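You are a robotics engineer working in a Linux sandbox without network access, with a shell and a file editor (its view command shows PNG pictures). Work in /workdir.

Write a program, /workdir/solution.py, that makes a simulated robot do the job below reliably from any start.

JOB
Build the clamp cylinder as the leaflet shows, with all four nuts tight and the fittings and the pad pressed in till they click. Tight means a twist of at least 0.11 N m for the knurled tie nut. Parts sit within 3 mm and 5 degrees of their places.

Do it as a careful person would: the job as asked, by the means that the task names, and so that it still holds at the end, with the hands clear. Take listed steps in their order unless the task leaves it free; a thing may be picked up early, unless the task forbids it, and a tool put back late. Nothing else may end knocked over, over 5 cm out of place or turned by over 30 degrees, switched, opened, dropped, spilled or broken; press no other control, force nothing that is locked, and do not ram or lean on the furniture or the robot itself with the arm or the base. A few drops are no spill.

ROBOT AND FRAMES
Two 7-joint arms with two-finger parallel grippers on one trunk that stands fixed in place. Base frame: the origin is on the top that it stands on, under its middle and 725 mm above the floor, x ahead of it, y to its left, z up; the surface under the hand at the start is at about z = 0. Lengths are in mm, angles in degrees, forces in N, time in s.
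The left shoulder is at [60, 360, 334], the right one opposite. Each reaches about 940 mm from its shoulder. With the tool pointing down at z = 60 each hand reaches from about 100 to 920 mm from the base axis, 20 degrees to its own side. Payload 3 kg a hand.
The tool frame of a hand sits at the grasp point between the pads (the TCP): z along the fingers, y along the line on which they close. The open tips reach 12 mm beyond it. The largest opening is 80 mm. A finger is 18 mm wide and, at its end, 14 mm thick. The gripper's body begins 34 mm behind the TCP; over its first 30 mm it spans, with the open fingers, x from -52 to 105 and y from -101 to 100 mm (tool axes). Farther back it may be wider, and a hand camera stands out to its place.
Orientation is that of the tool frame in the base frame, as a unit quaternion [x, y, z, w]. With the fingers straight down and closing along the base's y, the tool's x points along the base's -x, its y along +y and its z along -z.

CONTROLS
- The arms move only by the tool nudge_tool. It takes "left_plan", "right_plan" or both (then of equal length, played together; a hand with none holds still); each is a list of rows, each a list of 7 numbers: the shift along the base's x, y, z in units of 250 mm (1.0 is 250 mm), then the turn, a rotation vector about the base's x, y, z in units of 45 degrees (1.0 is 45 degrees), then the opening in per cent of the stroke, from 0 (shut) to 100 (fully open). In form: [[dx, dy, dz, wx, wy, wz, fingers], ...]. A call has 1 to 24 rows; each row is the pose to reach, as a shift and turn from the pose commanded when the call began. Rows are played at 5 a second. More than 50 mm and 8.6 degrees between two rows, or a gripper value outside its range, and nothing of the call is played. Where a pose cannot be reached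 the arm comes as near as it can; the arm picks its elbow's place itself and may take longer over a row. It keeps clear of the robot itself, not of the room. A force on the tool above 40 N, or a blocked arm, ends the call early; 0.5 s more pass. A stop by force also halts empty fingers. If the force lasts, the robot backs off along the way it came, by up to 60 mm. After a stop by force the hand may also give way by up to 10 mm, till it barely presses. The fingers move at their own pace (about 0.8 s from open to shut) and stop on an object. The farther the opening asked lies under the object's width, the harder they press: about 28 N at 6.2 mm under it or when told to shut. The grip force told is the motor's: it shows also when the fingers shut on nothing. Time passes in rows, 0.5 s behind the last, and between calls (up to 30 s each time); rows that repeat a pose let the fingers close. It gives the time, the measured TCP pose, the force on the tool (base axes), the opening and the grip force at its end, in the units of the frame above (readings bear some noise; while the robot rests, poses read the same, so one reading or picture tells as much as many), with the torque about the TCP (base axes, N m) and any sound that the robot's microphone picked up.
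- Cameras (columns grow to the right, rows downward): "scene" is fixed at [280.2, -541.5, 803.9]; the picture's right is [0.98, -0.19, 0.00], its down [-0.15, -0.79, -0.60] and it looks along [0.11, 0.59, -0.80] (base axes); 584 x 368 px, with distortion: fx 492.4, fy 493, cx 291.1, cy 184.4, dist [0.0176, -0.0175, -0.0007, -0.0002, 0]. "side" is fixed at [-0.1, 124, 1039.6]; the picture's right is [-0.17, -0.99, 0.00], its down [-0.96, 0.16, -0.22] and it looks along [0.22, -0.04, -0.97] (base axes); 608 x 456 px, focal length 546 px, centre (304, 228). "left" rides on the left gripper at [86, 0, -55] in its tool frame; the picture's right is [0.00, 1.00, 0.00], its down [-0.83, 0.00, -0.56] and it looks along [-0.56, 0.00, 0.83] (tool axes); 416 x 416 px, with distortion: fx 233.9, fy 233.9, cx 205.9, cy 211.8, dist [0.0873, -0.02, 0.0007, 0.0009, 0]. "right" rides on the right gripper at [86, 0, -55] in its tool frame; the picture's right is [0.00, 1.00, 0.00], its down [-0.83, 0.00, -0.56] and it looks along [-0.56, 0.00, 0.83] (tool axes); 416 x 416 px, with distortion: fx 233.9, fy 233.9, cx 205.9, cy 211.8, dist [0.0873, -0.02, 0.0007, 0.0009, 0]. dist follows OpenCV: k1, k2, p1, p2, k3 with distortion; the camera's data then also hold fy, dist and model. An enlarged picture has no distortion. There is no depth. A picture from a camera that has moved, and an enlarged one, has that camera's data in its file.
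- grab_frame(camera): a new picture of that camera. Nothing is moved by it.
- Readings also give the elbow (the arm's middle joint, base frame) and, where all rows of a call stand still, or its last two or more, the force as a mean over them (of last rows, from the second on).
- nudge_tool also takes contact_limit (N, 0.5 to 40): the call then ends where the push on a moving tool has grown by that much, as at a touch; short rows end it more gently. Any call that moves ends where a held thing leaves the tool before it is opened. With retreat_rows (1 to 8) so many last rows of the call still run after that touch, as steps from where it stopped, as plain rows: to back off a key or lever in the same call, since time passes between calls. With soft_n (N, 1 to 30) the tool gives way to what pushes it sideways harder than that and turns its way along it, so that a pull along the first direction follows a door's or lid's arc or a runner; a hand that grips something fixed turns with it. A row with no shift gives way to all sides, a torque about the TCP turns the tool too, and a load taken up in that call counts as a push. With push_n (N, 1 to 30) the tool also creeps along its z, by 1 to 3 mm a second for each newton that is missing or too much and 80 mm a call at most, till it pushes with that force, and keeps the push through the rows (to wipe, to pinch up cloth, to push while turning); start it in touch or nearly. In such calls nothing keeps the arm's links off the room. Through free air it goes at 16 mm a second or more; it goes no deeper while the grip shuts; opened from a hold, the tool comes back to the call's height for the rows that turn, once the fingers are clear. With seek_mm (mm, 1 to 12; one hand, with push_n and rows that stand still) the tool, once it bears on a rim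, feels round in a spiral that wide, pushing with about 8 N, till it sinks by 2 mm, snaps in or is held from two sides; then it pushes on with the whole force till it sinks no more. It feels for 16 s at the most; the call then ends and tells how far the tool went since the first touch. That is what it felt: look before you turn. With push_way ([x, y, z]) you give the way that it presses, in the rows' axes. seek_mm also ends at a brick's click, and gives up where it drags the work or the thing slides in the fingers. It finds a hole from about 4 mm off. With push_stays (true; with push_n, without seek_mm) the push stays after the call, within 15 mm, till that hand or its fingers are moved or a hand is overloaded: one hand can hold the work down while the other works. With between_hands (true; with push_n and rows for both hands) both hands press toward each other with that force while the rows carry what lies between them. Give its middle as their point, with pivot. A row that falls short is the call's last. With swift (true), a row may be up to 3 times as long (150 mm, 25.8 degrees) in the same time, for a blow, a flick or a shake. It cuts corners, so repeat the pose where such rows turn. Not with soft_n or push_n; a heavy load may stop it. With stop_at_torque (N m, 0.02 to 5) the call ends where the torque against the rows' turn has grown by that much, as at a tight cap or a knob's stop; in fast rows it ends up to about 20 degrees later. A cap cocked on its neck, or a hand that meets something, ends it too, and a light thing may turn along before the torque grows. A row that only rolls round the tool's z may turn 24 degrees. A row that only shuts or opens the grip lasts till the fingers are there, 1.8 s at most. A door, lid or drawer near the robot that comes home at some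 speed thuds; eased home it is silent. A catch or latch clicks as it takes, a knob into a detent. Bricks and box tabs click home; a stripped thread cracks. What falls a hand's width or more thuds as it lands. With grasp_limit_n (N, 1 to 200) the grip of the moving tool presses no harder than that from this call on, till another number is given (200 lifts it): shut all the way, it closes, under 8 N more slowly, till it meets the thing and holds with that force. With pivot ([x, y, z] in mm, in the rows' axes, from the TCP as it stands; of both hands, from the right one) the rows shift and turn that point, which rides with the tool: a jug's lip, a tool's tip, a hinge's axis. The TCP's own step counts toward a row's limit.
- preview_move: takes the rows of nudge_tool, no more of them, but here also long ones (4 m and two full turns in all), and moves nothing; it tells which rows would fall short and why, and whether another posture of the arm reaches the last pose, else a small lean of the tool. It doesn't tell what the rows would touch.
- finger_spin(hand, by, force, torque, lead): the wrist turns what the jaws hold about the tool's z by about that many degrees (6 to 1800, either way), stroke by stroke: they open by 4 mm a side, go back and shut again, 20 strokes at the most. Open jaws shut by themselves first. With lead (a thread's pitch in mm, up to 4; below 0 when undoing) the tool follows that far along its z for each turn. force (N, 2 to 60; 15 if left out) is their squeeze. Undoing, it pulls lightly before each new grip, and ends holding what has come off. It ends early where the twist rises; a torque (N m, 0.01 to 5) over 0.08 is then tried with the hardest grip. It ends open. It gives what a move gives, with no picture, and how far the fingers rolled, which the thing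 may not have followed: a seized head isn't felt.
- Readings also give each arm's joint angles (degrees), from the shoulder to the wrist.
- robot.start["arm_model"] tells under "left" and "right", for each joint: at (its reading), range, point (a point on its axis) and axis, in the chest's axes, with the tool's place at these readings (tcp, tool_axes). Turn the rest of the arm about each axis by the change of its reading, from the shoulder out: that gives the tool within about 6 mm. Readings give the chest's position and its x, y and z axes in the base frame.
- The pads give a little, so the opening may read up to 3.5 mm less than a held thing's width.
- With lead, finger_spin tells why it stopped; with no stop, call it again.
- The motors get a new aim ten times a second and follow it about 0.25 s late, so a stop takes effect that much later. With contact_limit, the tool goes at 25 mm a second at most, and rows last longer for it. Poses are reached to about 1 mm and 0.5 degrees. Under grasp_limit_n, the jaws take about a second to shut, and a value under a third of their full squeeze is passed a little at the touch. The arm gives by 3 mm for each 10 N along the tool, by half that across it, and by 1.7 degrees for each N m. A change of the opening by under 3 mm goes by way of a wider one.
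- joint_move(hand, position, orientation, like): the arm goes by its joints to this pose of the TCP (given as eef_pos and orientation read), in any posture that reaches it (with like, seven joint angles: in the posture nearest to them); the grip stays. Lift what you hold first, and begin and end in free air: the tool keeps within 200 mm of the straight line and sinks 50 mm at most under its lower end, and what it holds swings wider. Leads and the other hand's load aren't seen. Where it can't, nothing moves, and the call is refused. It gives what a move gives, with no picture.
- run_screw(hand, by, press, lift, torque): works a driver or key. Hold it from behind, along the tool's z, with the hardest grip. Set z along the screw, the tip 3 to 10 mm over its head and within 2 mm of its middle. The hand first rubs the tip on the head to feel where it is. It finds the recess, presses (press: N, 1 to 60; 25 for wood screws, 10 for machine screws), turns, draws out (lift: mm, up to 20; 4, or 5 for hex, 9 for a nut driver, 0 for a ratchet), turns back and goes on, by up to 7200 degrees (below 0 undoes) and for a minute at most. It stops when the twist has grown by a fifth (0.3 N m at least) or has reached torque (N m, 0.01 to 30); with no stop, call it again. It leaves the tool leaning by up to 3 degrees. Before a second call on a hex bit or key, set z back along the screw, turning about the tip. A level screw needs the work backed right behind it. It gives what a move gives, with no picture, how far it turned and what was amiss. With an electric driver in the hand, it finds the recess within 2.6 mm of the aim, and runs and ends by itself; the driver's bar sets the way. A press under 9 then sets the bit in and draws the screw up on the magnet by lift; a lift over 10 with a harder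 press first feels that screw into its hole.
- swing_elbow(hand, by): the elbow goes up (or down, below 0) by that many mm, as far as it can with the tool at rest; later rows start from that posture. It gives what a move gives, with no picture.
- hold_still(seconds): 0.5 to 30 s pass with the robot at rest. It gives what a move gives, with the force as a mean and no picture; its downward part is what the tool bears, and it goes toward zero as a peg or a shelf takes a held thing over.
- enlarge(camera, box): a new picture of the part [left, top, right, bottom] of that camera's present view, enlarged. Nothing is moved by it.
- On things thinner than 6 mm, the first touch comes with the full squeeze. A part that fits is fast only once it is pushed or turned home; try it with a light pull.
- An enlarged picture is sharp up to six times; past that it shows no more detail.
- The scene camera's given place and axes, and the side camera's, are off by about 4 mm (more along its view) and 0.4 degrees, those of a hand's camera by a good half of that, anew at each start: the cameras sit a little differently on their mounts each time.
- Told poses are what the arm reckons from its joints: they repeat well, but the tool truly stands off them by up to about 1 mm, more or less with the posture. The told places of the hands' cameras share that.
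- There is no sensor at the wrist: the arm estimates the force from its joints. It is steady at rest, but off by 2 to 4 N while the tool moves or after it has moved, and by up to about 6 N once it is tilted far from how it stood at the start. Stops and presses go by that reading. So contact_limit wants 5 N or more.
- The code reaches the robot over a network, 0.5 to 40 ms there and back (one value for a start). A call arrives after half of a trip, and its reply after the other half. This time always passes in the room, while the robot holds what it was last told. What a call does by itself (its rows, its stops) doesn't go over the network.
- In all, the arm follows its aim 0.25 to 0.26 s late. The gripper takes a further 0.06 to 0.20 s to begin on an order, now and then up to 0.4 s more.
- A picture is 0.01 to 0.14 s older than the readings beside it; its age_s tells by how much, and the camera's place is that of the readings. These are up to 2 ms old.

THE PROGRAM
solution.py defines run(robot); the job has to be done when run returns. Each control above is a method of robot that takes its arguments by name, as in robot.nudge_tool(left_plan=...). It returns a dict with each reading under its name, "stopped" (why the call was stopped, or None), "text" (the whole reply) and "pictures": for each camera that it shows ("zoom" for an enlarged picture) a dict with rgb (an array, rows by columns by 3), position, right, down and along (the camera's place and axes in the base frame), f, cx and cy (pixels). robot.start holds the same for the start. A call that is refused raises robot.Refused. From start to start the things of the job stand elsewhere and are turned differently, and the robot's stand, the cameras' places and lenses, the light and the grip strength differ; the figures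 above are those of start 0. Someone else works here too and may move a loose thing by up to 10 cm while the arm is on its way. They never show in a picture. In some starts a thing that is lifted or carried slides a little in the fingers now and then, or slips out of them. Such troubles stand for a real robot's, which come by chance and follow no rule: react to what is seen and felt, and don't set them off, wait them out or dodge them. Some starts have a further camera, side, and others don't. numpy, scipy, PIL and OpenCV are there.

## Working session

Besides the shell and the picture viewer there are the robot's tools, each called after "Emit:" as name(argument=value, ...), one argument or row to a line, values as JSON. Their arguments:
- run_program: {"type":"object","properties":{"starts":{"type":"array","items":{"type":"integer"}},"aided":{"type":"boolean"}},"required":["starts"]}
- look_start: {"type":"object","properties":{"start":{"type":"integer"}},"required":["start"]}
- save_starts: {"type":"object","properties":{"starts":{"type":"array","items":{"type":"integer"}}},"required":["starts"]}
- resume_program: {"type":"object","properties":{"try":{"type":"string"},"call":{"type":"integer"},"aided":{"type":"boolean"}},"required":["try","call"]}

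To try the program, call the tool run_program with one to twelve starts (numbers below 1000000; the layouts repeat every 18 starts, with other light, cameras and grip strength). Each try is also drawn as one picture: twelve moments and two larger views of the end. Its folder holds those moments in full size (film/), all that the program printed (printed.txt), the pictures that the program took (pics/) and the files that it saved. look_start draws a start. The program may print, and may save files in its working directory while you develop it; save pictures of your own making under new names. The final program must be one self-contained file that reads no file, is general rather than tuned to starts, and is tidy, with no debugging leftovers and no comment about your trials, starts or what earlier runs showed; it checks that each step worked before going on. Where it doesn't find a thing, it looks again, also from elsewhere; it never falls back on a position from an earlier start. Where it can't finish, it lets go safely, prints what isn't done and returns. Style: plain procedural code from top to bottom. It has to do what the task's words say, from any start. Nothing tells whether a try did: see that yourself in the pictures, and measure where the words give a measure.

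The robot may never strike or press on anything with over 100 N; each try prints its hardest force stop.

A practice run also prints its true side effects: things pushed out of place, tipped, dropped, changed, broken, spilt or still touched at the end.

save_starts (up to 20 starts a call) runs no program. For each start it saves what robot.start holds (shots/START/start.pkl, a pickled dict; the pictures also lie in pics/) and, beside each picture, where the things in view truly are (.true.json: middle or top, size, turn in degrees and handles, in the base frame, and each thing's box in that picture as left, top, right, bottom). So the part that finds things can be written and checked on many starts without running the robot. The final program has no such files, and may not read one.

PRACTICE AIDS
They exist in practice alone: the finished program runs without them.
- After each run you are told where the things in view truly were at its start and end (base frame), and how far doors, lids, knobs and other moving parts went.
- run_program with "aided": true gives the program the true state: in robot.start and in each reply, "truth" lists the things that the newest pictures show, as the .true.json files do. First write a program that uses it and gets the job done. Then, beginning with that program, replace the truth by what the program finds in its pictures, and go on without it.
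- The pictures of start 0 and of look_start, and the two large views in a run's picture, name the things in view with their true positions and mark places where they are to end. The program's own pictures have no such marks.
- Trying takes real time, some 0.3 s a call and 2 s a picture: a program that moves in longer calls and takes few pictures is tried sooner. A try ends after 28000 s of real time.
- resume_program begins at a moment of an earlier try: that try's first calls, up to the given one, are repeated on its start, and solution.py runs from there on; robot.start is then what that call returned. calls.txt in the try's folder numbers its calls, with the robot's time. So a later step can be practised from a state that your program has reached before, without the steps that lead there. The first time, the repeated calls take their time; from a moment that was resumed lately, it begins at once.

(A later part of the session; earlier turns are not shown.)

```bash
cd /workdir && cat src/60_grasping.py
```

```text
# ---------------------------------------------------------------- searching

LOOKOUTS = [("left", 470, 300, 390, 0, 34), ("right", 470, -200, 390, 0, 34), ("right", 560, -20, 380, 0, 12),
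            ("right", 330, -30, 260, 0, 25), ("left", 370, 470, 330, 0, 25), ("right", 520, -330, 330, -30, 5),
            ("left", 330, 170, 260, -40, 10), ("right", 380, -150, 240, 60, 5)]


def search(cell, found):
    """Looks over the table from one lookout after another till found() holds."""
    for hand, x, y, z, yaw, tilt in LOOKOUTS:
        if found():
            return True
        try:
            if length(tool_pose(cell, other_hand(hand))[:2, 3] - [x, y]) < 450 or cell["built"]:
                take_over(cell, hand)
            travel(cell, hand, shift(x, y, z) @ pointing_down(yaw, tilt))
            scan(cell, hand)
        except Setback:
            continue
    return found()


def find(cell, kind):
    if not search(cell, lambda: things_of(cell, kind)):
        raise NotDone(f"the {kind} is nowhere to be seen")
    return things_of(cell, kind)[0]


# ---------------------------------------------------------------- choosing a grasp

GRIPS = {  # height of the fingertips over the part's bottom, its width there, the hardest squeeze
    "foot": (101, 65.1, 200), "gasket": (0.4, 49.0, 3), "barrel": (46, 45.8, 200), "piston": (81, 11.6, 200),
    "buffer ring": (2, 27.9, 10), "head": (7, 58.0, 200), "bush": (13.5, 24.8, 200), "nut": (2.5, 15.4, 200),
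    "red fitting": (14, 14.9, 200), "blue fitting": (14, 14.9, 200), "pad": (5, 25.9, 200),
}
FINGER_ROOM = 12.0


def grasp(kind, tilt, aside=0.0):
    """The tool's pose in a part's frame, tilted from the part's axis and set aside from it toward the wrist."""
    slant = np.radians(tilt)
    height = GRIPS[kind][0] + 4 + 3 * abs(np.cos(slant)) + 5 * abs(np.sin(slant))
    if abs(tilt) > 100:
        height = height_of(kind) - 15
    return shift(np.sign(tilt) * aside, 0, height) @ pointing_down(0, tilt) @ shift(z=-5)


def grasps(kind, pose):
    """Grasps that may suit a part as it rests, each with what speaks against it, the best first."""
    if lean(pose) < 45 or lean(pose) > 135 and kind in RINGS:
        ways = [(tilt, 0, abs(tilt) / 5 + 2 * (tilt < 0)) for tilt in (0, 12, -12, 24, -21, -28, 33, 42, 48, 56)]
    elif lean(pose) < 135:
        aside = 12 if kind == "head" else max(0, 13 - GRIPS[kind][1] / 2)
        ways = [(-41, aside, 0), (-44, aside, 0), (49, aside, 0), (-90, 0, 0), (131, aside, 0)]
    else:
        ways = [(-131, 12 if kind == "head" else 5, 0), (180, 0, 0)]
    sites = [(shift(), 0)]
    if kind == "head":
        sites = [(shift(x, y) @ turn(z=90 * (y != 0) + flip), abs(x) / 4 + abs(y) / 1.5)
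                 for x, y in ((0, 0), (16, 0), (-16, 0), (0, 23), (0, -23)) for flip in (0, 180)]
    if kind == "foot":
        sites = [(turn(z=spin), 0) for spin in (45, 135, 225, 315)]
    holds = [(site @ grasp(kind, tilt, aside), cost + extra) for tilt, aside, cost in ways for site, extra in sites]
    free = gaps(hand_shape(GRIPS[kind][1] + FINGER_ROOM), [hold for hold, _ in holds], [(SHAPES[kind], shift())])
    return sorted((pair for pair, gap in zip(holds, free) if gap > 1), key=lambda pair: pair[1])


def alike(kind, pose):
    """The poses that a part's symmetry makes equal to this one, as far as they keep its y axis level."""
    if not SHAPES[kind][0]["round"]:
        return [pose]
    level = np.degrees(np.arctan2(pose[2, 1], pose[2, 0]))
    spins = range(0, 360, 10) if abs(pose[2, 2]) > 0.7 else (level, level + 180)
    flips = [shift(), shift(z=height_of(kind)) @ turn(y=180)] if kind in RINGS else [shift()]
    return [pose @ turn(z=spin) @ flip for spin in spins for flip in flips]


def awkwardness(cell, hands, tools, opening, others, margin, rise=80):
    """For each hand: what speaks against each tool pose, endless where it will not do, and the postures.

    The hand has to keep margin from other things, there and on its way up by rise.
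    """
    tools, shape = np.array(tools), hand_shape(opening)
    raised = shift(z=rise) @ tools
    free = np.where((tools[:, 2, 2] < -0.4) & (lowest(shape, tools) > 1), AMPLE, 0.0)
    for poses in (tools, (tools + raised) / 2, raised):
        if (free > margin).any():
            free[free > margin] = np.minimum(free[free > margin], gaps(shape, poses[free > margin], others))
    fit, result = free > margin, {}
    for hand in hands:
        cost, postures = np.full(len(tools), np.inf), np.zeros((len(tools), 7))
        if fit.any():
            parked, both = parked_arm(cell, other_hand(hand)), np.vstack([tools[fit], raised[fit]])
            angles, spare = postures_for(cell["arm"][hand], both)
            room = np.minimum(room_for_arm(cell, hand, angles, others + parked), gaps(shape, both, parked))
            strain = 50 / np.maximum(spare, 3) + 100 / np.maximum(room, 8) + np.maximum(abs(angles[:, 4]) - 50, 0) / 8
            strain[(spare < 3) | (room < 8)] = np.inf
            cost[fit] = strain.reshape(2, -1).max(axis=0) + 8 * margin ** 2 / free[fit]
            postures[fit] = angles[:fit.sum()]
        for failed in (pose for whose, pose in cell["unreached"] if whose == hand):
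            steps = np.array([step_between(failed, tool) for tool in tools])
            cost[(length(steps[:, :2]) < 25) & (length(steps[:, 3:]) < 25)] += 50
        result[hand] = cost, postures
    return result


def can_be_gripped(cell, kind, pose, others, margin):
    opening, poses = GRIPS[kind][1] + FINGER_ROOM, alike(kind, pose)
    return any(np.isfinite(cost).any() for hold, _ in grasps(kind, pose) for cost, _ in
               awkwardness(cell, HANDS, [pose @ hold for pose in poses], opening, others, margin).values())


def plan_transfer(cell, thing, goals):
    """The best hand and grasp to take a thing to one of the goal poses, or None."""
    kind, others = thing["kind"], surroundings(cell, thing)
    opening, starts = GRIPS[kind][1] + FINGER_ROOM, alike(kind, thing["pose"])
    best = {"cost": np.inf}
    for hold, cost in grasps(kind, thing["pose"]):
        if cost + 7 > best["cost"]:
            break
        picks = awkwardness(cell, HANDS, [pose @ hold for pose in starts], opening, others, 2.5)
        hands = [hand for hand in HANDS if cost + picks[hand][0].min() < best["cost"]]
        places = awkwardness(cell, hands, [pose @ hold for pose in goals], opening, others, 1.0) if hands else {}
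        for hand in hands:
            (pick, first), (place, second) = picks[hand], places[hand]
            parked = 3 * is_at(cell, hand, parking_pose(cell, hand))
            total = (pick + abs(first - joints(cell, hand)).max(axis=1) / 80)[:, None] + place
            total += cost + parked + abs(first[:, None] - second).max(axis=2) / 80
            i, j = np.unravel_index(total.argmin(), total.shape)
            if total[i, j] < best["cost"]:
                best = {"cost": total[i, j], "hand": hand, "hold": hold, "start": starts[i], "goal": goals[j]}
    return best if "hand" in best else None


def best_goal(cell, hand, goals):
    """Of several poses for the part in a hand, the index of the one that is easiest to reach."""
    held = cell["held"][hand]
    tools = [pose @ inverse(held["pose"]) for pose in goals]
    opening = GRIPS[held["kind"]][1] + FINGER_ROOM
    cost, postures = awkwardness(cell, [hand], tools, opening, surroundings(cell), 0.3)[hand]
    if not np.isfinite(cost).any():
        raise Setback("the part cannot be set in with this grasp")
    return (cost + abs(postures - joints(cell, hand)).max(axis=1) / 80).argmin()


def free_places(cell, thing, resting):
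    """Poses for setting a thing down where there is much room and both hands reach."""
    spots = np.array([(x, y, 10.0) for x in range(220, 461, 30) for y in range(-210, 211, 30)])
    room = np.min([distance_to(shape, pose, spots) for shape, pose in surroundings(cell, thing)], axis=0)
    merit = np.minimum(room, 110) - 0.15 * abs(spots[:, 1])
    return [shift(*spots[i, :2]) @ turn(z=yaw) @ resting for i in np.argsort(-merit)[:3] for yaw in range(0, 360, 20)]


# ---------------------------------------------------------------- taking and putting down

def look_at_part(cell, hand, kind, pose, margin=6):
    return look_at(cell, hand, apply(pose, corners(SHAPES[kind])), margin)


def open_fingers(cell, hand, opening):
    cell["held"][hand] = None
    set_fingers(cell, hand, opening, grasp_limit_n=200)


def pick_up(cell, thing, plan):
    """Closes in on a part, looking at it on the way, and grips it."""
    hand, hold, pose, kind = plan["hand"], plan["hold"], plan["start"], thing["kind"]
    shape, (_, thickness, squeeze) = SHAPES[kind], GRIPS[kind]
    take_over(cell, hand)
    cell["opening"][hand] = thickness + FINGER_ROOM
    travel(cell, hand, shift(z=80) @ pose @ hold)
    scan(cell, hand, pose[:3, 3])
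    others, views = surroundings(cell, thing), []
    over = apply(pose, corners(shape))[:, 2].max() + 8 - lowest(finger_shape(0), [pose @ hold])[0]
    for height, reach, rise in ((over, 12, 6 if kind == "gasket" else 1), (0, 5, 3)):
        view = look_at_part(cell, hand, kind, pose, reach)
        pose, borne_out = fit_shape(view, shape, pose, reach, (20, 20, rise, 0, 0, 5), view["hand"] + others)
        if borne_out < 0.8 * WELL_SEEN or colour_share(view, kind, pose) < 0.2:
            forget(cell, thing)
            raise Setback("the part is no longer where it was seen")
        views.append(view)
        pose = thing["pose"] = fit_in_views(views, shape, pose, (3, 3, rise, 0, 0, 3), others)
        if shape[0]["round"] and abs(pose[2, 2]) > 0.7:
            pose[:3, :3] = plan["start"][:3, :3]
        if gaps(hand_shape(cell["opening"][hand]), [pose @ hold], others)[0] < 0.5:
            raise Setback("something is in the hand's way")
        options = {"pace": 20} if height else {"pace": 5, "contact_limit": 8}
        if move_to(cell, hand, shift(z=height) @ pose @ hold, **options)["stopped"] and not is_at(cell, hand, pose @ hold):
            raise Setback("the fingers met something")
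    set_fingers(cell, hand, 0, 2, grasp_limit_n=squeeze)
    if not -4 < width(cell, hand) - thickness < 2:
        raise Setback("the fingers did not close on the part")
    forget(cell, thing)
    gripped = inverse(tool_pose(cell, hand)) @ pose
    gripped[1, 3] = 0
    cell["held"][hand] = {"kind": kind, "pose": gripped, "seems": gripped, "width": width(cell, hand)}
    cell["held"][hand]["seems"] = seen_in_hand(cell, hand)
    if nudge(cell, hand, [0, 0, 30], 10)["stopped"]:
        raise Setback("the part did not come up with the hand")


def seen_in_hand(cell, hand):
    """The held part's pose in the tool frame, as one picture has it."""
    held = cell["held"][hand]
    if width(cell, hand) < held["width"] - 6:
        cell["held"][hand] = None
        raise Setback("the part has slipped out of the fingers")
    view = look_at_part(cell, hand, held["kind"], tool_pose(cell, hand) @ held["pose"], 9)
    view, fingers = dict(view, camera=cell["mount"][hand]), [(view["hand"][0][0], shift())]
    freedom, plane, fits = (2, 0.5, 2, 1, 4, 1), np.eye(3)[[0, 2]], []
    for tilt in (0, -8, 8, -16, 16):
        guess = turn(y=tilt) @ held["seems"]
        fits.append(fit_shape(view, SHAPES[held["kind"]], guess, 0, freedom, fingers, plane))
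        held.setdefault("support", fits[0][1])
        if fits[0][1] > 0.8 * held["support"]:
            break
        fits.append(fit_shape(view, SHAPES[held["kind"]], guess, 8, freedom, fingers, plane))
    return max(fits, key=lambda fit: fit[1])[0]


def check_grip(cell, hand):
    """Takes note of how far the held part has slid in the fingers."""
    held = cell["held"][hand]
    seems = seen_in_hand(cell, hand)
    slide = step_between(held["seems"], seems)
    if length(slide[:3]) > 1.2 or abs(slide[4]) > 2.5:
        held["pose"] = seems @ inverse(held["seems"]) @ held["pose"]
        held["seems"] = seems


def put_down(cell, hand, goal):
    """Sets the held part on the table at a pose and lists it there."""
    held = cell["held"][hand]
    travel(cell, hand, shift(z=25) @ goal @ inverse(held["pose"]))
    check_grip(cell, hand)
    move_to(cell, hand, shift(z=8) @ goal @ inverse(held["pose"]), 6)
    nudge(cell, hand, [0, 0, -8.3], 2, contact_limit=6)
    open_fingers(cell, hand, held["width"] + FINGER_ROOM)
    note(cell, {"kind": held["kind"], "pose": goal, "support": 1.0})
    nudge(cell, hand, [0, 0, 45], 12)


def make_handy(cell, thing):
    """Takes a part that cannot go straight to its seat to a free place, and there nearer to upright."""
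    kind, now = thing["kind"], lean(thing["pose"])
    for resting in sorted(resting_poses(kind)[kind == "gasket":], key=lean):
        for drop in (0, 12) if 45 < lean(resting) < now - 45 else (0,):
            if now - 135 < lean(resting) < now + 45:
                plan = plan_transfer(cell, thing, free_places(cell, thing, shift(z=drop) @ resting))
                if plan:
                    pick_up(cell, thing, plan)
                    put_down(cell, plan["hand"], plan["goal"])
                    return
    forget(cell, thing)
    raise Setback("no hand can take the part where it lies")
```

```bash
cd /workdir && cat src/70_assembly.py; cat dev/dbg.py dev/res.py dev/e20.py lg.sh mk.sh
```

```text
# ---------------------------------------------------------------- the leaflet's steps

def leaflet_step(kind, at, entry, guide, let_go=None, clicks=False):
    """A part, its seat on the foot, the height at which it first meets its guide and that at which it is let go."""
    return {"kind": kind, "at": np.array(at, float), "entry": entry, "guide": guide,
            "let go": let_go or at[2], "clicks": clicks}


STACK = [leaflet_step("gasket", (0, 0, 30), 119, "foot", let_go=95),
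         leaflet_step("barrel", (0, 0, 34), 119, "foot"),
         leaflet_step("piston", (0, 0, 40), 119, "barrel"),
         leaflet_step("buffer ring", (0, 0, 56), 140, "piston", let_go=115),
         leaflet_step("head", (0, 0, 90), 140, "foot"),
         leaflet_step("bush", (0, 0, 98), 140, "piston")]
NUTS = [leaflet_step("nut", (*rod, 116), 119, "foot") for rod in TIE_RODS]
CLICKED = [leaflet_step("red fitting", (-PORT, 0, 20), 30, "foot", clicks=True),
           leaflet_step("blue fitting", (PORT, 0, 100), 110, "head", clicks=True),
           leaflet_step("pad", (0, 0, 130), 140, "piston", clicks=True)]
HEAD_TOP = 110.0
DOWN = [0, 0, -1]


def locate_foot(cell, hand, views, reach):
    """Adds a picture of the foot to views and brings the foot's pose up to date."""
    foot, shape = find(cell, "foot"), shape_of(cell, "foot")
    view = look_at(cell, hand, apply(foot["pose"], corners(shape)), reach)
    pose, borne_out = fit_shape(view, shape, foot["pose"], reach, (20, 20, 1, 0, 0, 20), view["hand"] + view["load"])
    if borne_out < 0.8 * WELL_SEEN:
        forget(cell, foot)
        scan(cell, hand, pose[:3, 3])
        raise Setback("the foot is no longer where it was seen")
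    views.append(view)
    foot["pose"] = fit_in_views(views, shape, pose, (3, 3, 2, 0, 0, 2))
    return foot["pose"]


def line_up(cell, hand, step):
    """Holds the part just over its guide; returns the pose of its seat."""
    kind, held, views = step["kind"], cell["held"][hand], []
    seats = alike(kind, shift(*step["at"]))
    foot = find(cell, "foot")["pose"]
    seat = seats[best_goal(cell, hand, [shift(z=step["let go"] - step["at"][2]) @ foot @ pose for pose in seats])]
    over = step["entry"] - step["at"][2]
    travel(cell, hand, shift(z=over + 50) @ foot @ seat @ inverse(held["pose"]))
    check_grip(cell, hand)
    foot = locate_foot(cell, hand, views, 15)
    move_to(cell, hand, shift(z=over + 8) @ foot @ seat @ inverse(held["pose"]), 15)
    foot = locate_foot(cell, hand, views, 3)
    seat = foot @ seat
    for guide in cell["built"]:
        if guide["kind"] == step["guide"]:
            rest = [(SHAPES[part["kind"]], foot @ shift(*part["at"])) for part in cell["built"] if part is not guide]
            meant = foot @ shift(*guide["at"])
            found = fit_in_views(views, SHAPES[guide["kind"]], meant, (0.7, 0.7, 0, 0, 0, 0.7),
                                 rest + [(SHAPES["foot"], foot)])
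            seat[:3, 3] = apply(found @ inverse(meant), seat[:3, 3])
    move_to(cell, hand, shift(z=over + 5) @ seat @ inverse(held["pose"]), 5)
    return seat


def height_over(cell, hand, seat):
    return (tool_pose(cell, hand) @ cell["held"][hand]["pose"])[2, 3] - seat[2, 3]


def has_clicked(cell):
    return cell["heard"].rfind("snap") > cell["heard"].rfind("pop")


def lower(cell, hand, seat, height):
    """Lowers the held part to a height over its seat, feeling for the way wherever it catches."""
    aim = (seat @ inverse(cell["held"][hand]["pose"]))[:2, 3]
    for _ in range(5):
        while height_over(cell, hand, seat) > height + 1.5 and not has_clicked(cell):
            drop = min(height_over(cell, hand, seat) - height + (height == 0), 70)
            if nudge(cell, hand, [*aim - tool_pose(cell, hand)[:2, 3], -drop], 3, contact_limit=6)["stopped"]:
                break
        if width(cell, hand) < cell["held"][hand]["width"] - 6:
            check_grip(cell, hand)
        before = height_over(cell, hand, seat)
        if before < height + 1.8 or has_clicked(cell):
            return
        play(cell, hand, [np.zeros(3)] * 2, push_n=9, seek_mm=3, push_way=DOWN)
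        aim = tool_pose(cell, hand)[:2, 3]
        if height_over(cell, hand, seat) > before - 1.2:
            if before < height + 2.6:
                return
            break
    raise Setback("the part does not go in")


def press_home(cell, hand):
    for push in (15, 24, 30):
        if not has_clicked(cell):
            play(cell, hand, [np.zeros(3)] * 5, push_n=push, push_way=DOWN)
    if not has_clicked(cell):
        raise Setback("the part does not click")


def free_fall(cell, hand, step, seat):
    """How far over its seat a part has to be let go, because the hand cannot follow it further."""
    heights = np.arange(step["let go"] - step["at"][2], -0.1, -1.0)
    tools = [shift(z=height) @ seat @ inverse(cell["held"][hand]["pose"]) for height in heights]
    blocked = gaps(hand_shape(width(cell, hand) + 3), tools, surroundings(cell)) < 3.5
    return heights[blocked.argmax()] if blocked.any() else 0.0


def set_in(cell, hand, step):
    """Takes the held part to its seat, lets it go there and looks whether it sits."""
    kind = step["kind"]
    seat = line_up(cell, hand, step)
    cell["heard"] = ""
    try:
        lower(cell, hand, seat, free_fall(cell, hand, step, seat))
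        if step["clicks"]:
            press_home(cell, hand)
    except Setback:
        if cell["held"][hand]:
            nudge(cell, hand, [0, 0, step["entry"] - step["at"][2] + 10 - height_over(cell, hand, seat)], 6)
        raise
    open_fingers(cell, hand, GRIPS[kind][1] + FINGER_ROOM)
    nudge(cell, hand, [0, 0, max(35, 150 - tool_pose(cell, hand)[2, 3])], 15)
    view = look_at_part(cell, hand, kind, seat, 12)
    pose, borne_out = fit_shape(view, SHAPES[kind], seat, 0, (1, 1, 3, 0, 0, 2), view["hand"] + surroundings(cell))
    cell["built"].append(dict(step))


def recover(cell):
    """Gets empty hands free after a setback."""
    for hand in HANDS:
        held = cell["held"][hand]
        if held and width(cell, hand) < held["width"] - 6:
            held = cell["held"][hand] = None
        if not held and cell["opening"][hand] == 0:
            open_fingers(cell, hand, min(width(cell, hand) + FINGER_ROOM, OPEN))
        if tool_pose(cell, hand)[2, 3] < 90:
            nudge(cell, hand, [0, 0, 100 - tool_pose(cell, hand)[2, 3]], 15)


def add_part(cell, step):
    """Fetches a part and sets it in, beginning again after each setback."""
    kind, reason, tries_with_grasp = step["kind"], "", 0
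    for _ in range(14):
        try:
            hand = next((hand for hand in HANDS if cell["held"][hand]), None)
            if hand is None:
                foot, thing, tries_with_grasp = find(cell, "foot"), find(cell, kind), 0
                plan = plan_transfer(cell, thing, alike(kind, foot["pose"] @ shift(*step["at"][:2], step["let go"])))
                if plan is None:
                    make_handy(cell, thing)
                    continue
                hand = plan["hand"]
                pick_up(cell, thing, plan)
            tries_with_grasp += 1
            if tries_with_grasp > 2:
                places = [pose for resting in resting_poses(kind)[:2] for pose in free_places(cell, None, resting)]
                put_down(cell, hand, places[best_goal(cell, hand, places)])
                continue
            take_over(cell, hand)
            set_in(cell, hand, step)
            return
        except Setback as setback:
            reason = str(setback)
            recover(cell)
    raise NotDone(f"the {kind} is not in its place: {reason}")


# ---------------------------------------------------------------- the nuts

TIGHT = 0.11
CLEAR_OF_NUT, LIGHT_ON_NUT = 20.0, 12.5


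def rolled(axis, height, angle):
    """The tool's pose at a height over the head, turned anticlockwise from above by an angle."""
    return axis @ shift(z=-height) @ turn(z=-angle)


def plan_turning(cell, nut):
    """How to turn a nut: the hand, its pose at the nut's bottom in the middle of a stroke, and half a stroke."""
    foot = find(cell, "foot")["pose"]
    spot = apply(foot, [*nut["at"][:2], HEAD_TOP])
    outward = heading(foot) + np.degrees(np.arctan2(nut["at"][1], nut["at"][0]))
    angles, best = np.arange(-46, 47, 11.5), {"cost": np.inf}
    for slant, facing, hand in itertools.product((0, 3, -3, 6, -6), (180, 0), HANDS):
        away = spot[:2] - cell["arm"][hand]["point"][0, :2]
        leaning = turn(*slant * np.array([away[1], -away[0]]) / length(away))
        axis = shift(*spot) @ shift(z=13) @ leaning @ shift(z=-13) @ pointing_down(outward + facing)
        fixed = 2 * abs(slant) + 4 * (facing == 0) + 3 * is_at(cell, hand, parking_pose(cell, hand))
        if fixed + 4 > best["cost"]:
            continue
        stroke = [rolled(axis, 24, angle) for angle in angles]
        others = surroundings(cell, find(cell, "foot"))
        costs, postures = awkwardness(cell, [hand], stroke, CLEAR_OF_NUT, others, 4, 50)[hand]
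        for i, j in itertools.combinations(range(len(angles)), 2):
            cost = fixed + costs[i:j + 1].max() + 16 * (8 / (j - i) - 1)
            if j - i > 2 and cost < best["cost"] and np.ptp(postures[i:j + 1, 6]) < 180:
                best = {"cost": cost, "hand": hand, "nut": nut, "half": (angles[j] - angles[i]) / 2,
                        "axis": rolled(axis, 0, (angles[i] + angles[j]) / 2), "bias": (angles[i] + angles[j]) / 2}
    return best if "hand" in best else None


def go_to_nut(cell, nut):
    """Brings open fingers round a nut; returns the plan for turning it."""
    plan = plan_turning(cell, nut)
    if plan is None:
        raise NotDone("no hand can turn a nut where the foot stands")
    hand, views = plan["hand"], []
    take_over(cell, hand)
    cell["opening"][hand] = CLEAR_OF_NUT + 2
    on_foot = inverse(find(cell, "foot")["pose"]) @ plan["axis"]
    travel(cell, hand, rolled(plan["axis"], 74, 0))
    for height, reach in ((40, 15), (24, 3)):
        plan["axis"] = locate_foot(cell, hand, views, reach) @ on_foot
        move_to(cell, hand, rolled(plan["axis"], height, 0), 12)
    return plan


def centre_on_nut(cell, plan):
    """Shifts the plan's axis onto the nut, across the camera's view; returns the nut's gap to the head."""
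    nut, across = plan["nut"], tool_pose(cell, plan["hand"])[:3, 1]
    pose = shift(*apply(plan["axis"], [0, 0, -13])) @ shift(z=nut["at"][2] - HEAD_TOP - 13)
    view = look_at_part(cell, plan["hand"], "nut", pose, 7)
    freedom = np.zeros((6, 6))
    freedom[:3, 0], freedom[2, 1] = 3 * across, 3
    found, borne_out = fit_shape(view, SHAPES["nut"], pose, 4, freedom, view["hand"], np.array([across, [0, 0, 1]]))
    if borne_out < 0.8 * WELL_SEEN:
        raise Setback("a nut is not to be seen on its rod")
    step = found[:3, 3] - pose[:3, 3]
    plan["axis"] = shift(*step[:2]) @ plan["axis"]
    nut["at"] = nut["at"] + [0, 0, step[2]]
    return nut["at"][2] - HEAD_TOP


def roll_through(cell, plan, height, stops, pace=23.5):
    """Centres the hand on the plan's axis, then rolls it to each stop, a pair of an angle and an opening."""
    hand, now = plan["hand"], tool_pose(cell, plan["hand"])
    angle = step_between(plan["axis"], now)[5]
    rows = [row(step_between(now, rolled(plan["axis"], height, angle)), cell["opening"][hand])]
    for goal, opening in stops:
        for angle in np.linspace(angle, goal, int(abs(goal - angle) / pace) + 2)[1:]:
            rows.append(row(step_between(now, rolled(plan["axis"], height, angle)), opening))
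    cell["opening"][hand] = stops[-1][1]
    if call(cell, "nudge_tool", **{hand + "_plan": rows})["stopped"]:
        raise Setback("the hand was stopped while it turned a nut")


def run_down(cell, plan):
    """Turns a nut with a light grip till it is down on the head, looking at it from either end of the stroke."""
    half, seen = plan["half"], []
    back, forth = [(half, CLEAR_OF_NUT)], [(-half, LIGHT_ON_NUT)]
    repeats = (22 // int(2 * half / 23.5 + 1) - 1) // 2
    roll_through(cell, plan, 23, back)
    for count in range(30):
        seen.append(centre_on_nut(cell, plan))
        if count > 3 and seen[-1] < 1.5 and seen[-3] - seen[-1] < 0.5:
            return
        if count % 2:
            roll_through(cell, plan, 22.5, (back + forth) * repeats + back)
        else:
            roll_through(cell, plan, 22.5, (forth + back) * repeats + forth + [(-half, CLEAR_OF_NUT)])
    raise Setback("a nut does not go down")


def twist_reading(cell, hand):
    return np.mean([call(cell, "hold_still", seconds=0.5)[hand + "_moment"][2] for _ in range(2)])


def tighten(cell, plan):
    """Turns a nut with the hardest grip till it bears the asked twist."""
    hand, twists = plan["hand"], []
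    half = min(plan["half"], 22)
    middle = np.clip(-plan["bias"], half - plan["half"], plan["half"] - half)
    for count in range(14):
        roll_through(cell, plan, 17 if count else 23, [(middle + half, CLEAR_OF_NUT)])
        centre_on_nut(cell, plan)
        roll_through(cell, plan, 17, [(middle + half, 0), (middle - half, 0)], 11.5)
        loaded = twist_reading(cell, hand)
        set_fingers(cell, hand, CLEAR_OF_NUT)
        twists.append(loaded - twist_reading(cell, hand))
        if len(twists) > 1 and min(twists[-2:]) > TIGHT:
            break
    plan["nut"]["at"][2] = HEAD_TOP
    nudge(cell, hand, [0, 0, 40], 12)


# ---------------------------------------------------------------- the foot

def is_workable(cell, pose):
    """Whether the hands could do every step with the foot at a pose."""
    loose = [thing for thing in cell["things"] if thing["kind"] != "foot"]
    foot = {"kind": "foot", "pose": pose, "support": 1.0}
    early = dict(cell, things=loose + [foot], built=STACK)
    late = dict(early, things=[thing for thing in loose if thing["kind"] not in GRIPS] + [foot])
    neighbours = [thing for thing in loose if thing["kind"] in GRIPS and length((thing["pose"] - pose)[:2, 3]) < 250]
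    return (all(can_be_gripped(late, step["kind"], pose @ shift(*step["at"]), surroundings(late), 3) for step in CLICKED)
            and all(plan_turning(late, nut) for nut in NUTS)
            and all(can_be_gripped(early, thing["kind"], thing["pose"], surroundings(early, thing), 3)
                    for thing in neighbours))


def better_places(cell, foot):
    """Free poses for the foot, first those that lie near and leave room round it and before its port."""
    poses = np.array([shift(x, y) @ turn(z=heading(foot["pose"]) + yaw) for x in range(200, 581, 20)
                      for y in range(-240, 341, 20) for yaw in range(-100, 101, 25)])
    fixed = surroundings(dict(cell, things=things_of(cell, "leaflet")))
    spots = poses[:, None, :3, 3] + np.array([[0, 0, 120], [-130, 0, 90]]) @ poses[:, :3, :3].transpose(0, 2, 1)
    room = np.min([distance_to(shape, at, spots) for shape, at in fixed], axis=0)
    steps = np.array([step_between(foot["pose"], pose) for pose in poses])
    merit = np.minimum(room - [220, 130], 0).sum(axis=1) - 0.4 * length(steps[:, :2]) - 0.4 * abs(steps[:, 5])
    chosen = []
    for pose in poses[np.argsort(-merit)]:
        if all(length(step_between(other, pose)) > 45 for other in chosen):
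            if gaps(SHAPES["foot"][:1], [pose], surroundings(cell, foot))[0] > 15:
                chosen.append(pose)
                yield pose


def place_foot(cell):
    """Leaves the foot where it stands, unless it is too cramped there."""
    for _ in range(5):
        try:
            foot = find(cell, "foot")
            if is_workable(cell, foot["pose"]):
                return
            plans = (plan_transfer(cell, foot, [pose]) for pose in itertools.islice(better_places(cell, foot), 15)
                     if is_workable(cell, pose))
            plan = next(filter(None, plans), None)
            if plan is None:
                return
            pick_up(cell, foot, plan)
            put_down(cell, plan["hand"], plan["goal"])
            return
        except Setback:
            recover(cell)


# ---------------------------------------------------------------- the job

def run(robot):
    cell = {"robot": robot, "reading": robot.start, "heard": "", "lens": robot.start["pictures"],
            "arm": {hand: read_arm(robot.start, hand) for hand in HANDS},
            "mount": dict.fromkeys(HANDS, CAMERA), "opening": dict.fromkeys(HANDS, OPEN),
            "held": dict.fromkeys(HANDS), "table colour": {}, "things": [], "built": [], "unreached": []}
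    try:
        get_ready(cell)
        place_foot(cell)
        for step in STACK:
            add_part(cell, step)
        for step in NUTS:
            add_part(cell, step)
            nut = cell["built"][-1]
            plan = go_to_nut(cell, nut)
            run_down(cell, plan)
            tighten(cell, plan)
        for step in CLICKED:
            add_part(cell, step)
    except (NotDone, Setback) as trouble:
        print("Not done:", trouble)


def get_ready(cell):
    """Lifts both hands over all that stands on the table, checks their cameras and finds the parts."""
    for hand in HANDS:
        nudge(cell, hand, [0, 0, 390 - tool_pose(cell, hand)[2, 3]], 45)
    lookouts = sorted(LOOKOUTS[:2], key=lambda lookout: abs(tool_pose(cell, lookout[0])[1, 3]))
    for hand, x, y, z, yaw, tilt in lookouts:
        travel(cell, hand, shift(x, y, z) @ pointing_down(yaw, tilt))
        calibrate_camera(cell, hand)
    kinds = ["foot", "leaflet", "fitting block"] + [step["kind"] for step in STACK + NUTS + CLICKED]
    search(cell, lambda: all(len(things_of(cell, kind)) >= kinds.count(kind) for kind in kinds))


# ======== development only
import pickle,time,traceback
np.set_printoptions(precision=1,suppress=True,linewidth=200)
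LOG=[];_T0=time.time();_C={}
def _p(*a): print('%6.1f'%_C['cell']['reading']['t'] if _C else '',*a)
def _pose(P): return '%s h%.0f l%.0f'%(P[:3,3],heading(P),lean(P))
_take=take_view
def take_view(cell,hand,box):
    v=_take(cell,hand,box); LOG.append(dict(v,rgb=v['rgb'].astype(np.uint8),side=hand,t=cell['reading']['t'],n=len(LOG),things=[dict(t) for t in cell['things']],built=[dict(b) for b in cell['built']],held=dict(cell['held'][hand] or {}),by=[f.name for f in traceback.extract_stack()[-6:-1]]));v['n']=len(LOG)-1;_C['calls']=_C.get('calls',0)+1;return v
_call=call
def call(cell,control,**k):
    _C['cell']=cell;_C['calls']=_C.get('calls',0)+1
    try: r=_call(cell,control,**k)
    except cell['robot'].Refused as e: _p('   REFUSED',control,str(e)[:300]);raise
    h=k.get('hand') or ('left' if 'left_plan' in k else 'right')
    if control!='hold_still':
        _p('   #%d'%_C['calls'],h[0],control[:5],len(k.get(h+'_plan',[])),{a:b for a,b in k.items() if a in('contact_limit','push_n','seek_mm')} or '',r[h+'_eef_pos'],'F',r[h+'_contact_force'],'w',r[h+'_width'],r[h+'_grip_force'],np.array(r[h+'_joint angles']).astype(int),r.get('heard') or '',(r['stopped'] or '')[11:110])
    if r.get('truth'): _C['truth']=r['truth']
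    return r
def _wrap(name,after=None,before=None):
    f=globals()[name]
    def g(*a,**k):
        t=time.time()
        if before: _p(name,before(*a,**k))
        try: r=f(*a,**k)
        except (Setback,NotDone) as e:
            if not hasattr(e,'told'): e.told=1;_p('!! %s in %s: %s'%(type(e).__name__,name,e));_C.setdefault('events',[]).append('%.0f %s: %s'%(_C['cell']['reading']['t'],_C.get('kind'),e))
            raise
        if after: _p(' ',name,after(r,*a,**k),'(%.1fs)'%(time.time()-t))
        return r
    globals()[name]=g
def _mark(cell,tag):
    _C['kind']=tag
    pickle.dump({k:v for k,v in cell.items() if k not in('robot','reading')},open('cell_%d.pkl'%_C.get('calls',0),'wb'))
    return '========== %s call %d real %.0f'%(tag,_C.get('calls',0),time.time()-_T0)
_wrap('recognise',lambda r,c,v,kinds,px:'v%d %s -> %s'%(v['n'],kinds,r and (r['kind'],round(r['support'],2),_pose(r['pose']))))
_wrap('find_leaflet',lambda r,v:(round(r['support'],2),r['pose'] is not None and _pose(r['pose'])))
_wrap('forget',lambda r,c,t:t['kind'])
_wrap('calibrate_camera',lambda r,c,h:(round(r,2),step_between(CAMERA,c['mount'][h])))
_wrap('plan_transfer',lambda r,c,t,g:r and (r['hand'],round(r['cost']),'tilt %.0f'%(180-lean(r['hold'])),_pose(t['pose'])))
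_wrap('route',lambda r,c,h,g:r and len(r))
_wrap('is_workable',lambda r,c,p:(r,_pose(p)))
_wrap('seen_in_hand',lambda r,c,h:step_between(c['held'][h]['pose'],r))
_wrap('check_grip',lambda r,c,h:c['held'][h]['pose'][:3,3])
_wrap('fit_in_views',lambda r,v,s,p,*a:(_pose(r),step_between(p,r)))
_wrap('line_up',lambda r,*a:_pose(r))
_wrap('lower',lambda r,c,h,s,z:'want %.1f got %.1f off %s'%(z,height_over(c,h,s),((tool_pose(c,h)@c['held'][h]['pose'])-s)[:2,3]))
_wrap('centre_on_nut',lambda r,c,p:'gap %.2f axis %s'%(r,p['axis'][:3,3]))
_wrap('twist_reading',lambda r,*a:'%.3f'%r)
_wrap('add_part',None,lambda c,s:_mark(c,s['kind']))
_wrap('place_foot',None,lambda c:_mark(c,'foot'))
_wrap('go_to_nut',lambda r,*a:(r['hand'],r['half'],r['bias']),lambda c,n:_mark(c,'turning'))
for _n in ('travel','pick_up','set_in','put_down','make_handy','run_down','tighten','find'): _wrap(_n)
_fit=fit_shape
def fit_shape(view,shape,pose,*a,**k):
    r=_fit(view,shape,pose,*a,**k);who=traceback.extract_stack()[-2].name
    if who!='<genexpr>': _p('    fit',who,'v%s'%view.get('n'),'%.2f'%r[1],step_between(pose,r[0]))
    return r
_run=run
def run(robot):
    try: _run(robot)
    except Exception: traceback.print_exc(file=__import__('sys').stdout);_C.setdefault('events',[]).append(traceback.format_exc()[-400:])
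    finally:
        for v in LOG: v['rgb']=cv2.imencode('.png',v['rgb'])[1]
        pickle.dump(LOG,open('log.pkl','wb'))
    print(' '*3000)
    print('END t=%.0f real=%.0f built=%d'%(_C['cell']['reading']['t'],time.time()-_T0,len(_C['cell']['built'])),_C.get('events',[])[:8])
def resume(robot,path):
    cell=pickle.load(open('/workdir/runs/'+path,'rb'));cell.update(robot=robot,reading=robot.start);_C['cell']=cell;return cell
def tru(name,above=-1): return [(t['centre'],t['yaw'],t['tilt']) for t in _C.get('truth',[]) if name in t['name'] and t['centre'][2]>above]
def extra(r): return {k:v for k,v in r.items() if not k.startswith(('left_','right_','chest')) and k not in('text','truth','pictures','t','arm_model') and v is not None}
def _run(robot):
    cell=resume(robot,'019_start13/cell_220.pkl');h='left';cell['opening'][h]=20
    plan=plan_turning(cell,cell['built'][-1]);plan['axis'][:3,3]=[245.6,-92.5,109.9];plan['nut']['at']=plan['nut']['at']-[0,0,5.6]
    M=lambda:cell['reading'][h+'_moment'][2]
    def rollto(a,n,**k):
        a0=step_between(plan['axis'],tool_pose(cell,h))[5]
        return play(cell,h,[[0,0,0,0,0,(a-a0)*(i+1)/n] for i in range(n)],**k)
    roll_through(cell,plan,23,[(24,20)])
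    for lim in (5,5,5,5,5,8,8,12,12,16,16,22,22,200,200):
        roll_through(cell,plan,17,[(24,20)]);set_fingers(cell,h,0,grasp_limit_n=lim);m0=M();g=cell['reading'][h+'_grip_force']
        rollto(-24,2);m1=M();set_fingers(cell,h,20,grasp_limit_n=200)
        print('RES lim',lim,g,m0,m1,M(),tru('nut',50),tru('foot'))
    for op in (20,0):
      for th in (0.12,0.2,0.3,0.45):
        roll_through(cell,plan,17,[(28,20),(20,20)]);set_fingers(cell,h,op);m0=M()
        r=rollto(-20,5,stop_at_torque=th);m1=M();a=step_between(plan['axis'],tool_pose(cell,h))[5];set_fingers(cell,h,20)
        print('RES stop',op,th,m0,m1,M(),round(a),(r['stopped'] or '')[:130],tru('nut',50))
    for th in (0.15,0.3,0.5):
        roll_through(cell,plan,17,[(15,20)])
        r=call(cell,'finger_spin',hand=h,by=30,force=60,torque=th,lead=1)
        print('RES spin',th,extra(r),round(step_between(plan['axis'],tool_pose(cell,h))[5]),tru('nut',50),tru('foot'))
    for lim in (6,10):
        roll_through(cell,plan,22,[(0,20)]);set_fingers(cell,h,0,grasp_limit_n=lim);o=[cell['reading'][h+'_grip_force'],force(cell,h)[2]]
        for k in range(2): nudge(cell,h,[0,0,-4],1);o+=[tool_pose(cell,h)[2,3],force(cell,h)[2]]
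        set_fingers(cell,h,20,grasp_limit_n=200);print('RES slide',np.array(o),force(cell,h),tool_pose(cell,h)[2,3])
#!/bin/bash
# lg.sh run from to [pattern to drop]
awk -v a=$2 -v b=$3 '$1+0>=a && $1+0<=b' runs/$1/printed.txt | grep -vE "route|fit locate|${4:-zzzz}" | sed -E 's/\[ *-?[0-9]+( +-?[0-9]+){6}\]//; s/array//; s/\(0\.0s\)//; s/the force on the tool changed by as much.*/CONTACT/; s/contact_limit/cl/; s/ \((left|right) hand\)//' | tr -s ' ' | cut -c1-170
#!/bin/bash
# mk.sh [extra files]: solution.py = src + extras
cd /workdir; cat src/*.py "$@" > solution.py; python3 -c "import ast;ast.parse(open('/workdir/solution.py').read())"; wc -l solution.py
```

```bash
cd /workdir && sed -i 's/rollto(-24,2)/rollto(-24,4)/' dev/e20.py && ./mk.sh dev/dbg.py dev/res.py dev/e20.py
```

```text
1687 solution.py
```

Emit:
resume_program(
  try="019_start13",
  call=249,
  aided=true,
)

```text
start 13: the program ran to its end; ended at 539 s after 109 calls; force stops 0; side effects: none; picture: runs/021_start13/film.png
truly, at the start (base frame, mm): cylinder foot middle [270.0, -78.0, 60.0], turned 166.0 degrees; barrel gasket middle [143.0, 50.0, 14.0], turned -81.0 degrees; cylinder barrel middle [430.0, -60.0, 30.0], turned 90.0 degrees; piston middle [197.0, 208.0, 50.0], turned -160.0 degrees; buffer ring middle [280.0, 85.0, 5.0], turned 8.0 degrees; cylinder head middle [573.0, -223.0, 10.0], turned -81.0 degrees; rod bush middle [341.0, -274.0, 11.0], turned -24.0 degrees; knurled tie nut middle [393.0, -127.0, 7.0], turned 95.0 degrees; knurled tie nut middle [438.0, -126.0, 7.0], turned 123.0 degrees; knurled tie nut middle [275.0, -193.0, 7.0], turned 180.0 degrees; knurled tie nut middle [391.0, -197.0, 7.0], turned 8.0 degrees; red air fitting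 middle [366.0, -411.0, 16.0], turned 124.0 degrees; blue air fitting middle [447.0, -3.0, 16.0], turned 3.0 degrees; pressure pad middle [285.0, 207.0, 9.0], turned 108.0 degrees; cylinder leaflet middle [629.0, 150.0, 133.0], turned -90.0 degrees; fitting block middle [445.0, -250.0, 10.0], turned -90.0 degrees
truly, at the end (base frame, mm): cylinder foot middle [270.0, -79.0, 60.0], turned 165.0 degrees; barrel gasket middle [270.0, -79.0, 32.0], turned -71.0 degrees; cylinder barrel middle [269.0, -80.0, 64.0], turned 2.0 degrees; piston middle [269.0, -79.0, 90.0], turned -59.0 degrees; cylinder head middle [254.0, -75.0, 100.0], turned 165.0 degrees; rod bush middle [269.0, -79.0, 109.0], turned -1.0 degrees; knurled tie nut middle [393.0, -127.0, 7.0], turned 95.0 degrees; knurled tie nut middle [438.0, -126.0, 7.0], turned 123.0 degrees; knurled tie nut middle [244.0, -94.0, 117.0], turned 125.0 degrees; knurled tie nut middle [391.0, -197.0, 7.0], turned 8.0 degrees; red air fitting middle [366.0, -411.0, 16.0], turned 124.0 degrees; blue air fitting middle [447.0, -3.0, 16.0], turned 3.0 degrees; pressure pad middle [285.0, 207.0, 9.0], turned 108.0 degrees; gasket rest middle [145.0, 49.0, 6.0], turned -80.0 degrees; fitting block middle [445.0, -250.0, 10.0], turned -90.0 degrees; cylinder leaflet middle [629.0, 150.0, 133.0], turned -90.0 degrees
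                                                                                                                                                                                                                                                                                                                                                                                                                                                                                                                                                                                                                                                                                                                                                                                                                                                                                                                                                                                                                                                                                                                                                                                                                                                                                                                                                                                                                                                                                                                                                                                                                                                                                                                                                                                                                                                                                                                                                                                                                                                                                                                                                                                                                                                                                                                                                                                                                                                                                                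                                                                     
END t=539 real=289 built=7 []
```

```bash
cd /workdir && grep RES runs/021_start13/printed.txt | cut -c1-420
```

```text
RES lim 5 5.6 0.08 0.04 0.13 [([244.0, -93.0, 117.0], -107.0, 0)] [([270.0, -78.0, 60.0], 165.0, 0)]
RES lim 5 3.7 0.01 -0.01 0.01 [([244.0, -93.0, 117.0], -151.0, 0)] [([270.0, -78.0, 60.0], 165.0, 0)]
RES lim 5 3.4 0.01 -0.01 0.02 [([244.0, -93.0, 117.0], 176.0, 0)] [([270.0, -78.0, 60.0], 165.0, 0)]
RES lim 5 5.8 0.18 -0.01 -0.02 [([244.0, -93.0, 117.0], 172.0, 0)] [([270.0, -78.0, 60.0], 165.0, 0)]
RES lim 5 6.6 0.01 0.11 0.01 [([244.0, -93.0, 117.0], 169.0, 0)] [([270.0, -78.0, 60.0], 165.0, 0)]
RES lim 8 8.3 0.0 0.02 0.03 [([244.0, -93.0, 117.0], 165.0, 0)] [([270.0, -78.0, 60.0], 165.0, 0)]
RES lim 8 8.2 0.08 0.04 0.09 [([244.0, -93.0, 117.0], 163.0, 0)] [([270.0, -78.0, 60.0], 165.0, 0)]
RES lim 12 12.3 -0.04 -0.14 -0.12 [([244.0, -93.0, 117.0], 161.0, 0)] [([270.0, -78.0, 60.0], 165.0, 0)]
RES lim 12 11.9 -0.05 -0.03 0.01 [([244.0, -93.0, 117.0], 159.0, 0)] [([270.0, -78.0, 60.0], 165.0, 0)]
RES lim 16 14.4 -0.09 0.08 0.07 [([244.0, -93.0, 117.0], 155.0, 0)] [([270.0, -78.0, 60.0], 165.0, 0)]
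RES lim 16 15.3 0.21 -0.09 -0.06 [([244.0, -93.0, 117.0], 154.0, 0)] [([270.0, -78.0, 60.0], 165.0, 0)]
RES lim 22 16.8 -0.06 0.07 0.16 [([244.0, -93.0, 117.0], 151.0, 0)] [([270.0, -78.0, 60.0], 165.0, 0)]
RES lim 22 18.2 0.08 -0.05 -0.04 [([244.0, -93.0, 117.0], 151.0, 0)] [([270.0, -78.0, 60.0], 165.0, 0)]
RES lim 200 31.1 -0.02 0.04 -0.02 [([244.0, -93.0, 117.0], 134.0, 0)] [([270.0, -78.0, 60.0], 165.0, 0)]
RES lim 200 31.2 0.14 0.14 0.01 [([244.0, -93.0, 117.0], 130.0, 0)] [([270.0, -78.0, 60.0], 165.0, 0)]
RES stop 20 0.12 0.12 0.12 0.13 -20  [([244.0, -93.0, 117.0], 130.0, 0)]
RES stop 20 0.2 0.17 -0.07 -0.03 -20  [([244.0, -93.0, 117.0], 130.0, 0)]
RES stop 20 0.3 0.1 0.14 0.12 -20  [([244.0, -93.0, 117.0], 130.0, 0)]
RES stop 20 0.45 0.01 0.14 0.11 -20  [([244.0, -93.0, 117.0], 130.0, 0)]
RES stop 0 0.12 0.01 -0.03 -0.07 18 stopped in row 2 (left hand): the torque grew by the amount asked; the commanded pose is now the measured one [([244.0, -93.0, 117.0], 129.0, 0)]
RES stop 0 0.2 0.04 0.12 0.07 -17 stopped in row 5 (left hand): the torque grew by the amount asked; the commanded pose is now the measured one [([244.0, -93.0, 117.0], 128.0, 0)]
RES stop 0 0.3 0.13 0.18 0.0 -20  [([244.0, -93.0, 117.0], 126.0, 0)]
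RES stop 0 0.45 0.12 0.22 -0.01 -20  [([244.0, -93.0, 117.0], 125.0, 0)]
RES spin 0.15 {'fingers rolled': 30.0, 'strokes': 1} -15 [([244.0, -93.0, 117.0], 125.0, 0)] [([270.0, -79.0, 60.0], 165.0, 0)]
RES spin 0.3 {'fingers rolled': 30.0, 'strokes': 1} -15 [([244.0, -94.0, 117.0], 125.0, 0)] [([270.0, -79.0, 60.0], 165.0, 0)]
RES spin 0.5 {'fingers rolled': 30.0, 'strokes': 1} -15 [([244.0, -94.0, 117.0], 125.0, 0)] [([270.0, -79.0, 60.0], 165.0, 0)]
RES slide [  3.8  -0.4 130.2   6.3 124.3   3.7] [-0.3  0.9  0.7] 123.4
RES slide [  7.7   0.  130.8   4.9 130.6  14.7] [-1.2  0.2 -0.3] 130.6
```

```bash
cd /workdir && ls runs; for r in runs/019*; do echo $r; grep -E " w [0-9.]+ [0-9.]+ " $r/printed.txt | sed -E 's/.* w ([0-9.]+) ([0-9.]+) .*/\1 \2/' | awk '$2>10{printf "%d:%d ", $1,$2}' | tr ' ' '\n' | sort | uniq -c | sort -k2 -n | awk '{printf "%s(x%s) ",$2,$1}'; echo; done; head -5 runs/019_start13/calls.txt
```

```text
002_start0
003_start0
004_start0
005_start0
006_start15
007_start13
008_start13
009_start13
010_start13
011_start13
012_start13
013_start13
014_start13
015_start13
016_start13
017_start13
018_start0
018_start1
018_start11
018_start13
018_start14
018_start16
018_start17
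018_start2
018_start3
018_start4
018_start8
018_start9
019_start13
019_start5
019_start7
019_start8
020_start13
021_start13
runs/019_start13
11:30(x12) 11:31(x17) 13:31(x32) 13:30(x34) 14:30(x14) 14:31(x16) 24:31(x4) 24:30(x6) 25:30(x5) 25:31(x5) 45:31(x3) 45:30(x4) 57:31(x3) 57:30(x4) 
runs/019_start5
0:11(x1) 0:12(x1) 0:16(x1) 0:15(x2) 0:18(x3) 0:17(x6) 11:22(x3) 11:23(x12) 45:23(x2) 45:22(x5) 
runs/019_start7
11:29(x3) 11:28(x4) 13:29(x8) 13:28(x10) 23:28(x2) 23:29(x4) 45:29(x3) 45:28(x4) 58:28(x3) 58:29(x4) 64:29(x2) 64:28(x3) 
runs/019_start8
0:34(x1) 11:44(x2) 11:45(x5) 24:45(x2) 45:44(x4) 45:45(x4) 57:45(x2) 57:44(x4) 
1 0.9 s nudge_tool
2 2.2 s nudge_tool
3 4.0 s nudge_tool
4 4.0 s enlarge
5 4.0 s enlarge
```

```bash
cd /workdir && grep -E "centre_on_nut gap|=====" runs/019_start13/printed.txt | awk '/=====/{printf "\n%s %s ",$1,$4} /gap/{printf "%s ",$4}'; echo; grep -E "=====|!!" runs/019_start7/printed.txt | cut -c1-150 | head -20
```

```text
5.6 foot 
5.6 gasket 
49.8 barrel 
72.6 piston 
228.3 buffer 
254.3 head 
292.2 bush 
313.3 nut 
328.7 turning 6.32 5.60 4.61 3.52 3.63 3.34 2.47 1.83 1.65 0.57 1.02 0.21 0.57 0.59 -0.05 -0.18 -0.38 -0.04 0.32 0.06 -0.22 -0.29 -0.01 0.23 0.06 0.07 
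503.6 nut 
525.8 turning 6.65 5.36 5.39 4.46 4.59 3.17 3.67 2.21 2.03 1.86 1.52 0.48 0.76 0.32 0.56 0.30 0.70 0.27 -0.06 0.05 -0.21 -0.01 0.41 0.18 0.31 -0.15 -0.49 -0.03 
708.8 nut 
734.2 turning 6.23 4.67 3.85 3.34 3.08 2.26 2.22 1.39 1.14 0.42 -0.10 -1.00 -0.50 -1.18 -0.99 -1.13 -0.90 -1.52 -1.37 -1.28 -1.29 -1.57 -1.17 -1.37 -1.60 -1.51 -1.80 
915.7 nut 
940.4 turning 5.53 4.88 4.09 3.66 3.39 2.92 2.41 2.12 1.86 0.90 0.59 0.08 -0.21 -0.48 -0.37 -0.24 0.08 -0.54 -1.01 -0.44 -0.34 -0.18 -0.45 -0.61 -0.56 -0.26 -0.40 -0.82 -0.41 
1131.2 red 
1151.7 blue 
1170.3 pad 
   5.3 place_foot ========== foot call 33 real 72
  58.4 add_part ========== gasket call 51 real 110
  80.3 add_part ========== barrel call 70 real 140
 110.0 add_part ========== piston call 93 real 187
 131.8 add_part ========== buffer ring call 115 real 221
 151.3 add_part ========== head call 134 real 250
 180.8 add_part ========== bush call 154 real 314
 200.5 add_part ========== nut call 174 real 350
 231.5 !! Setback in lower: the part does not go in
 250.1 !! Setback in lower: the part does not go in
 251.0 !! NotDone in add_part: the nut is not in its place: the part cannot be set in with this grasp
```

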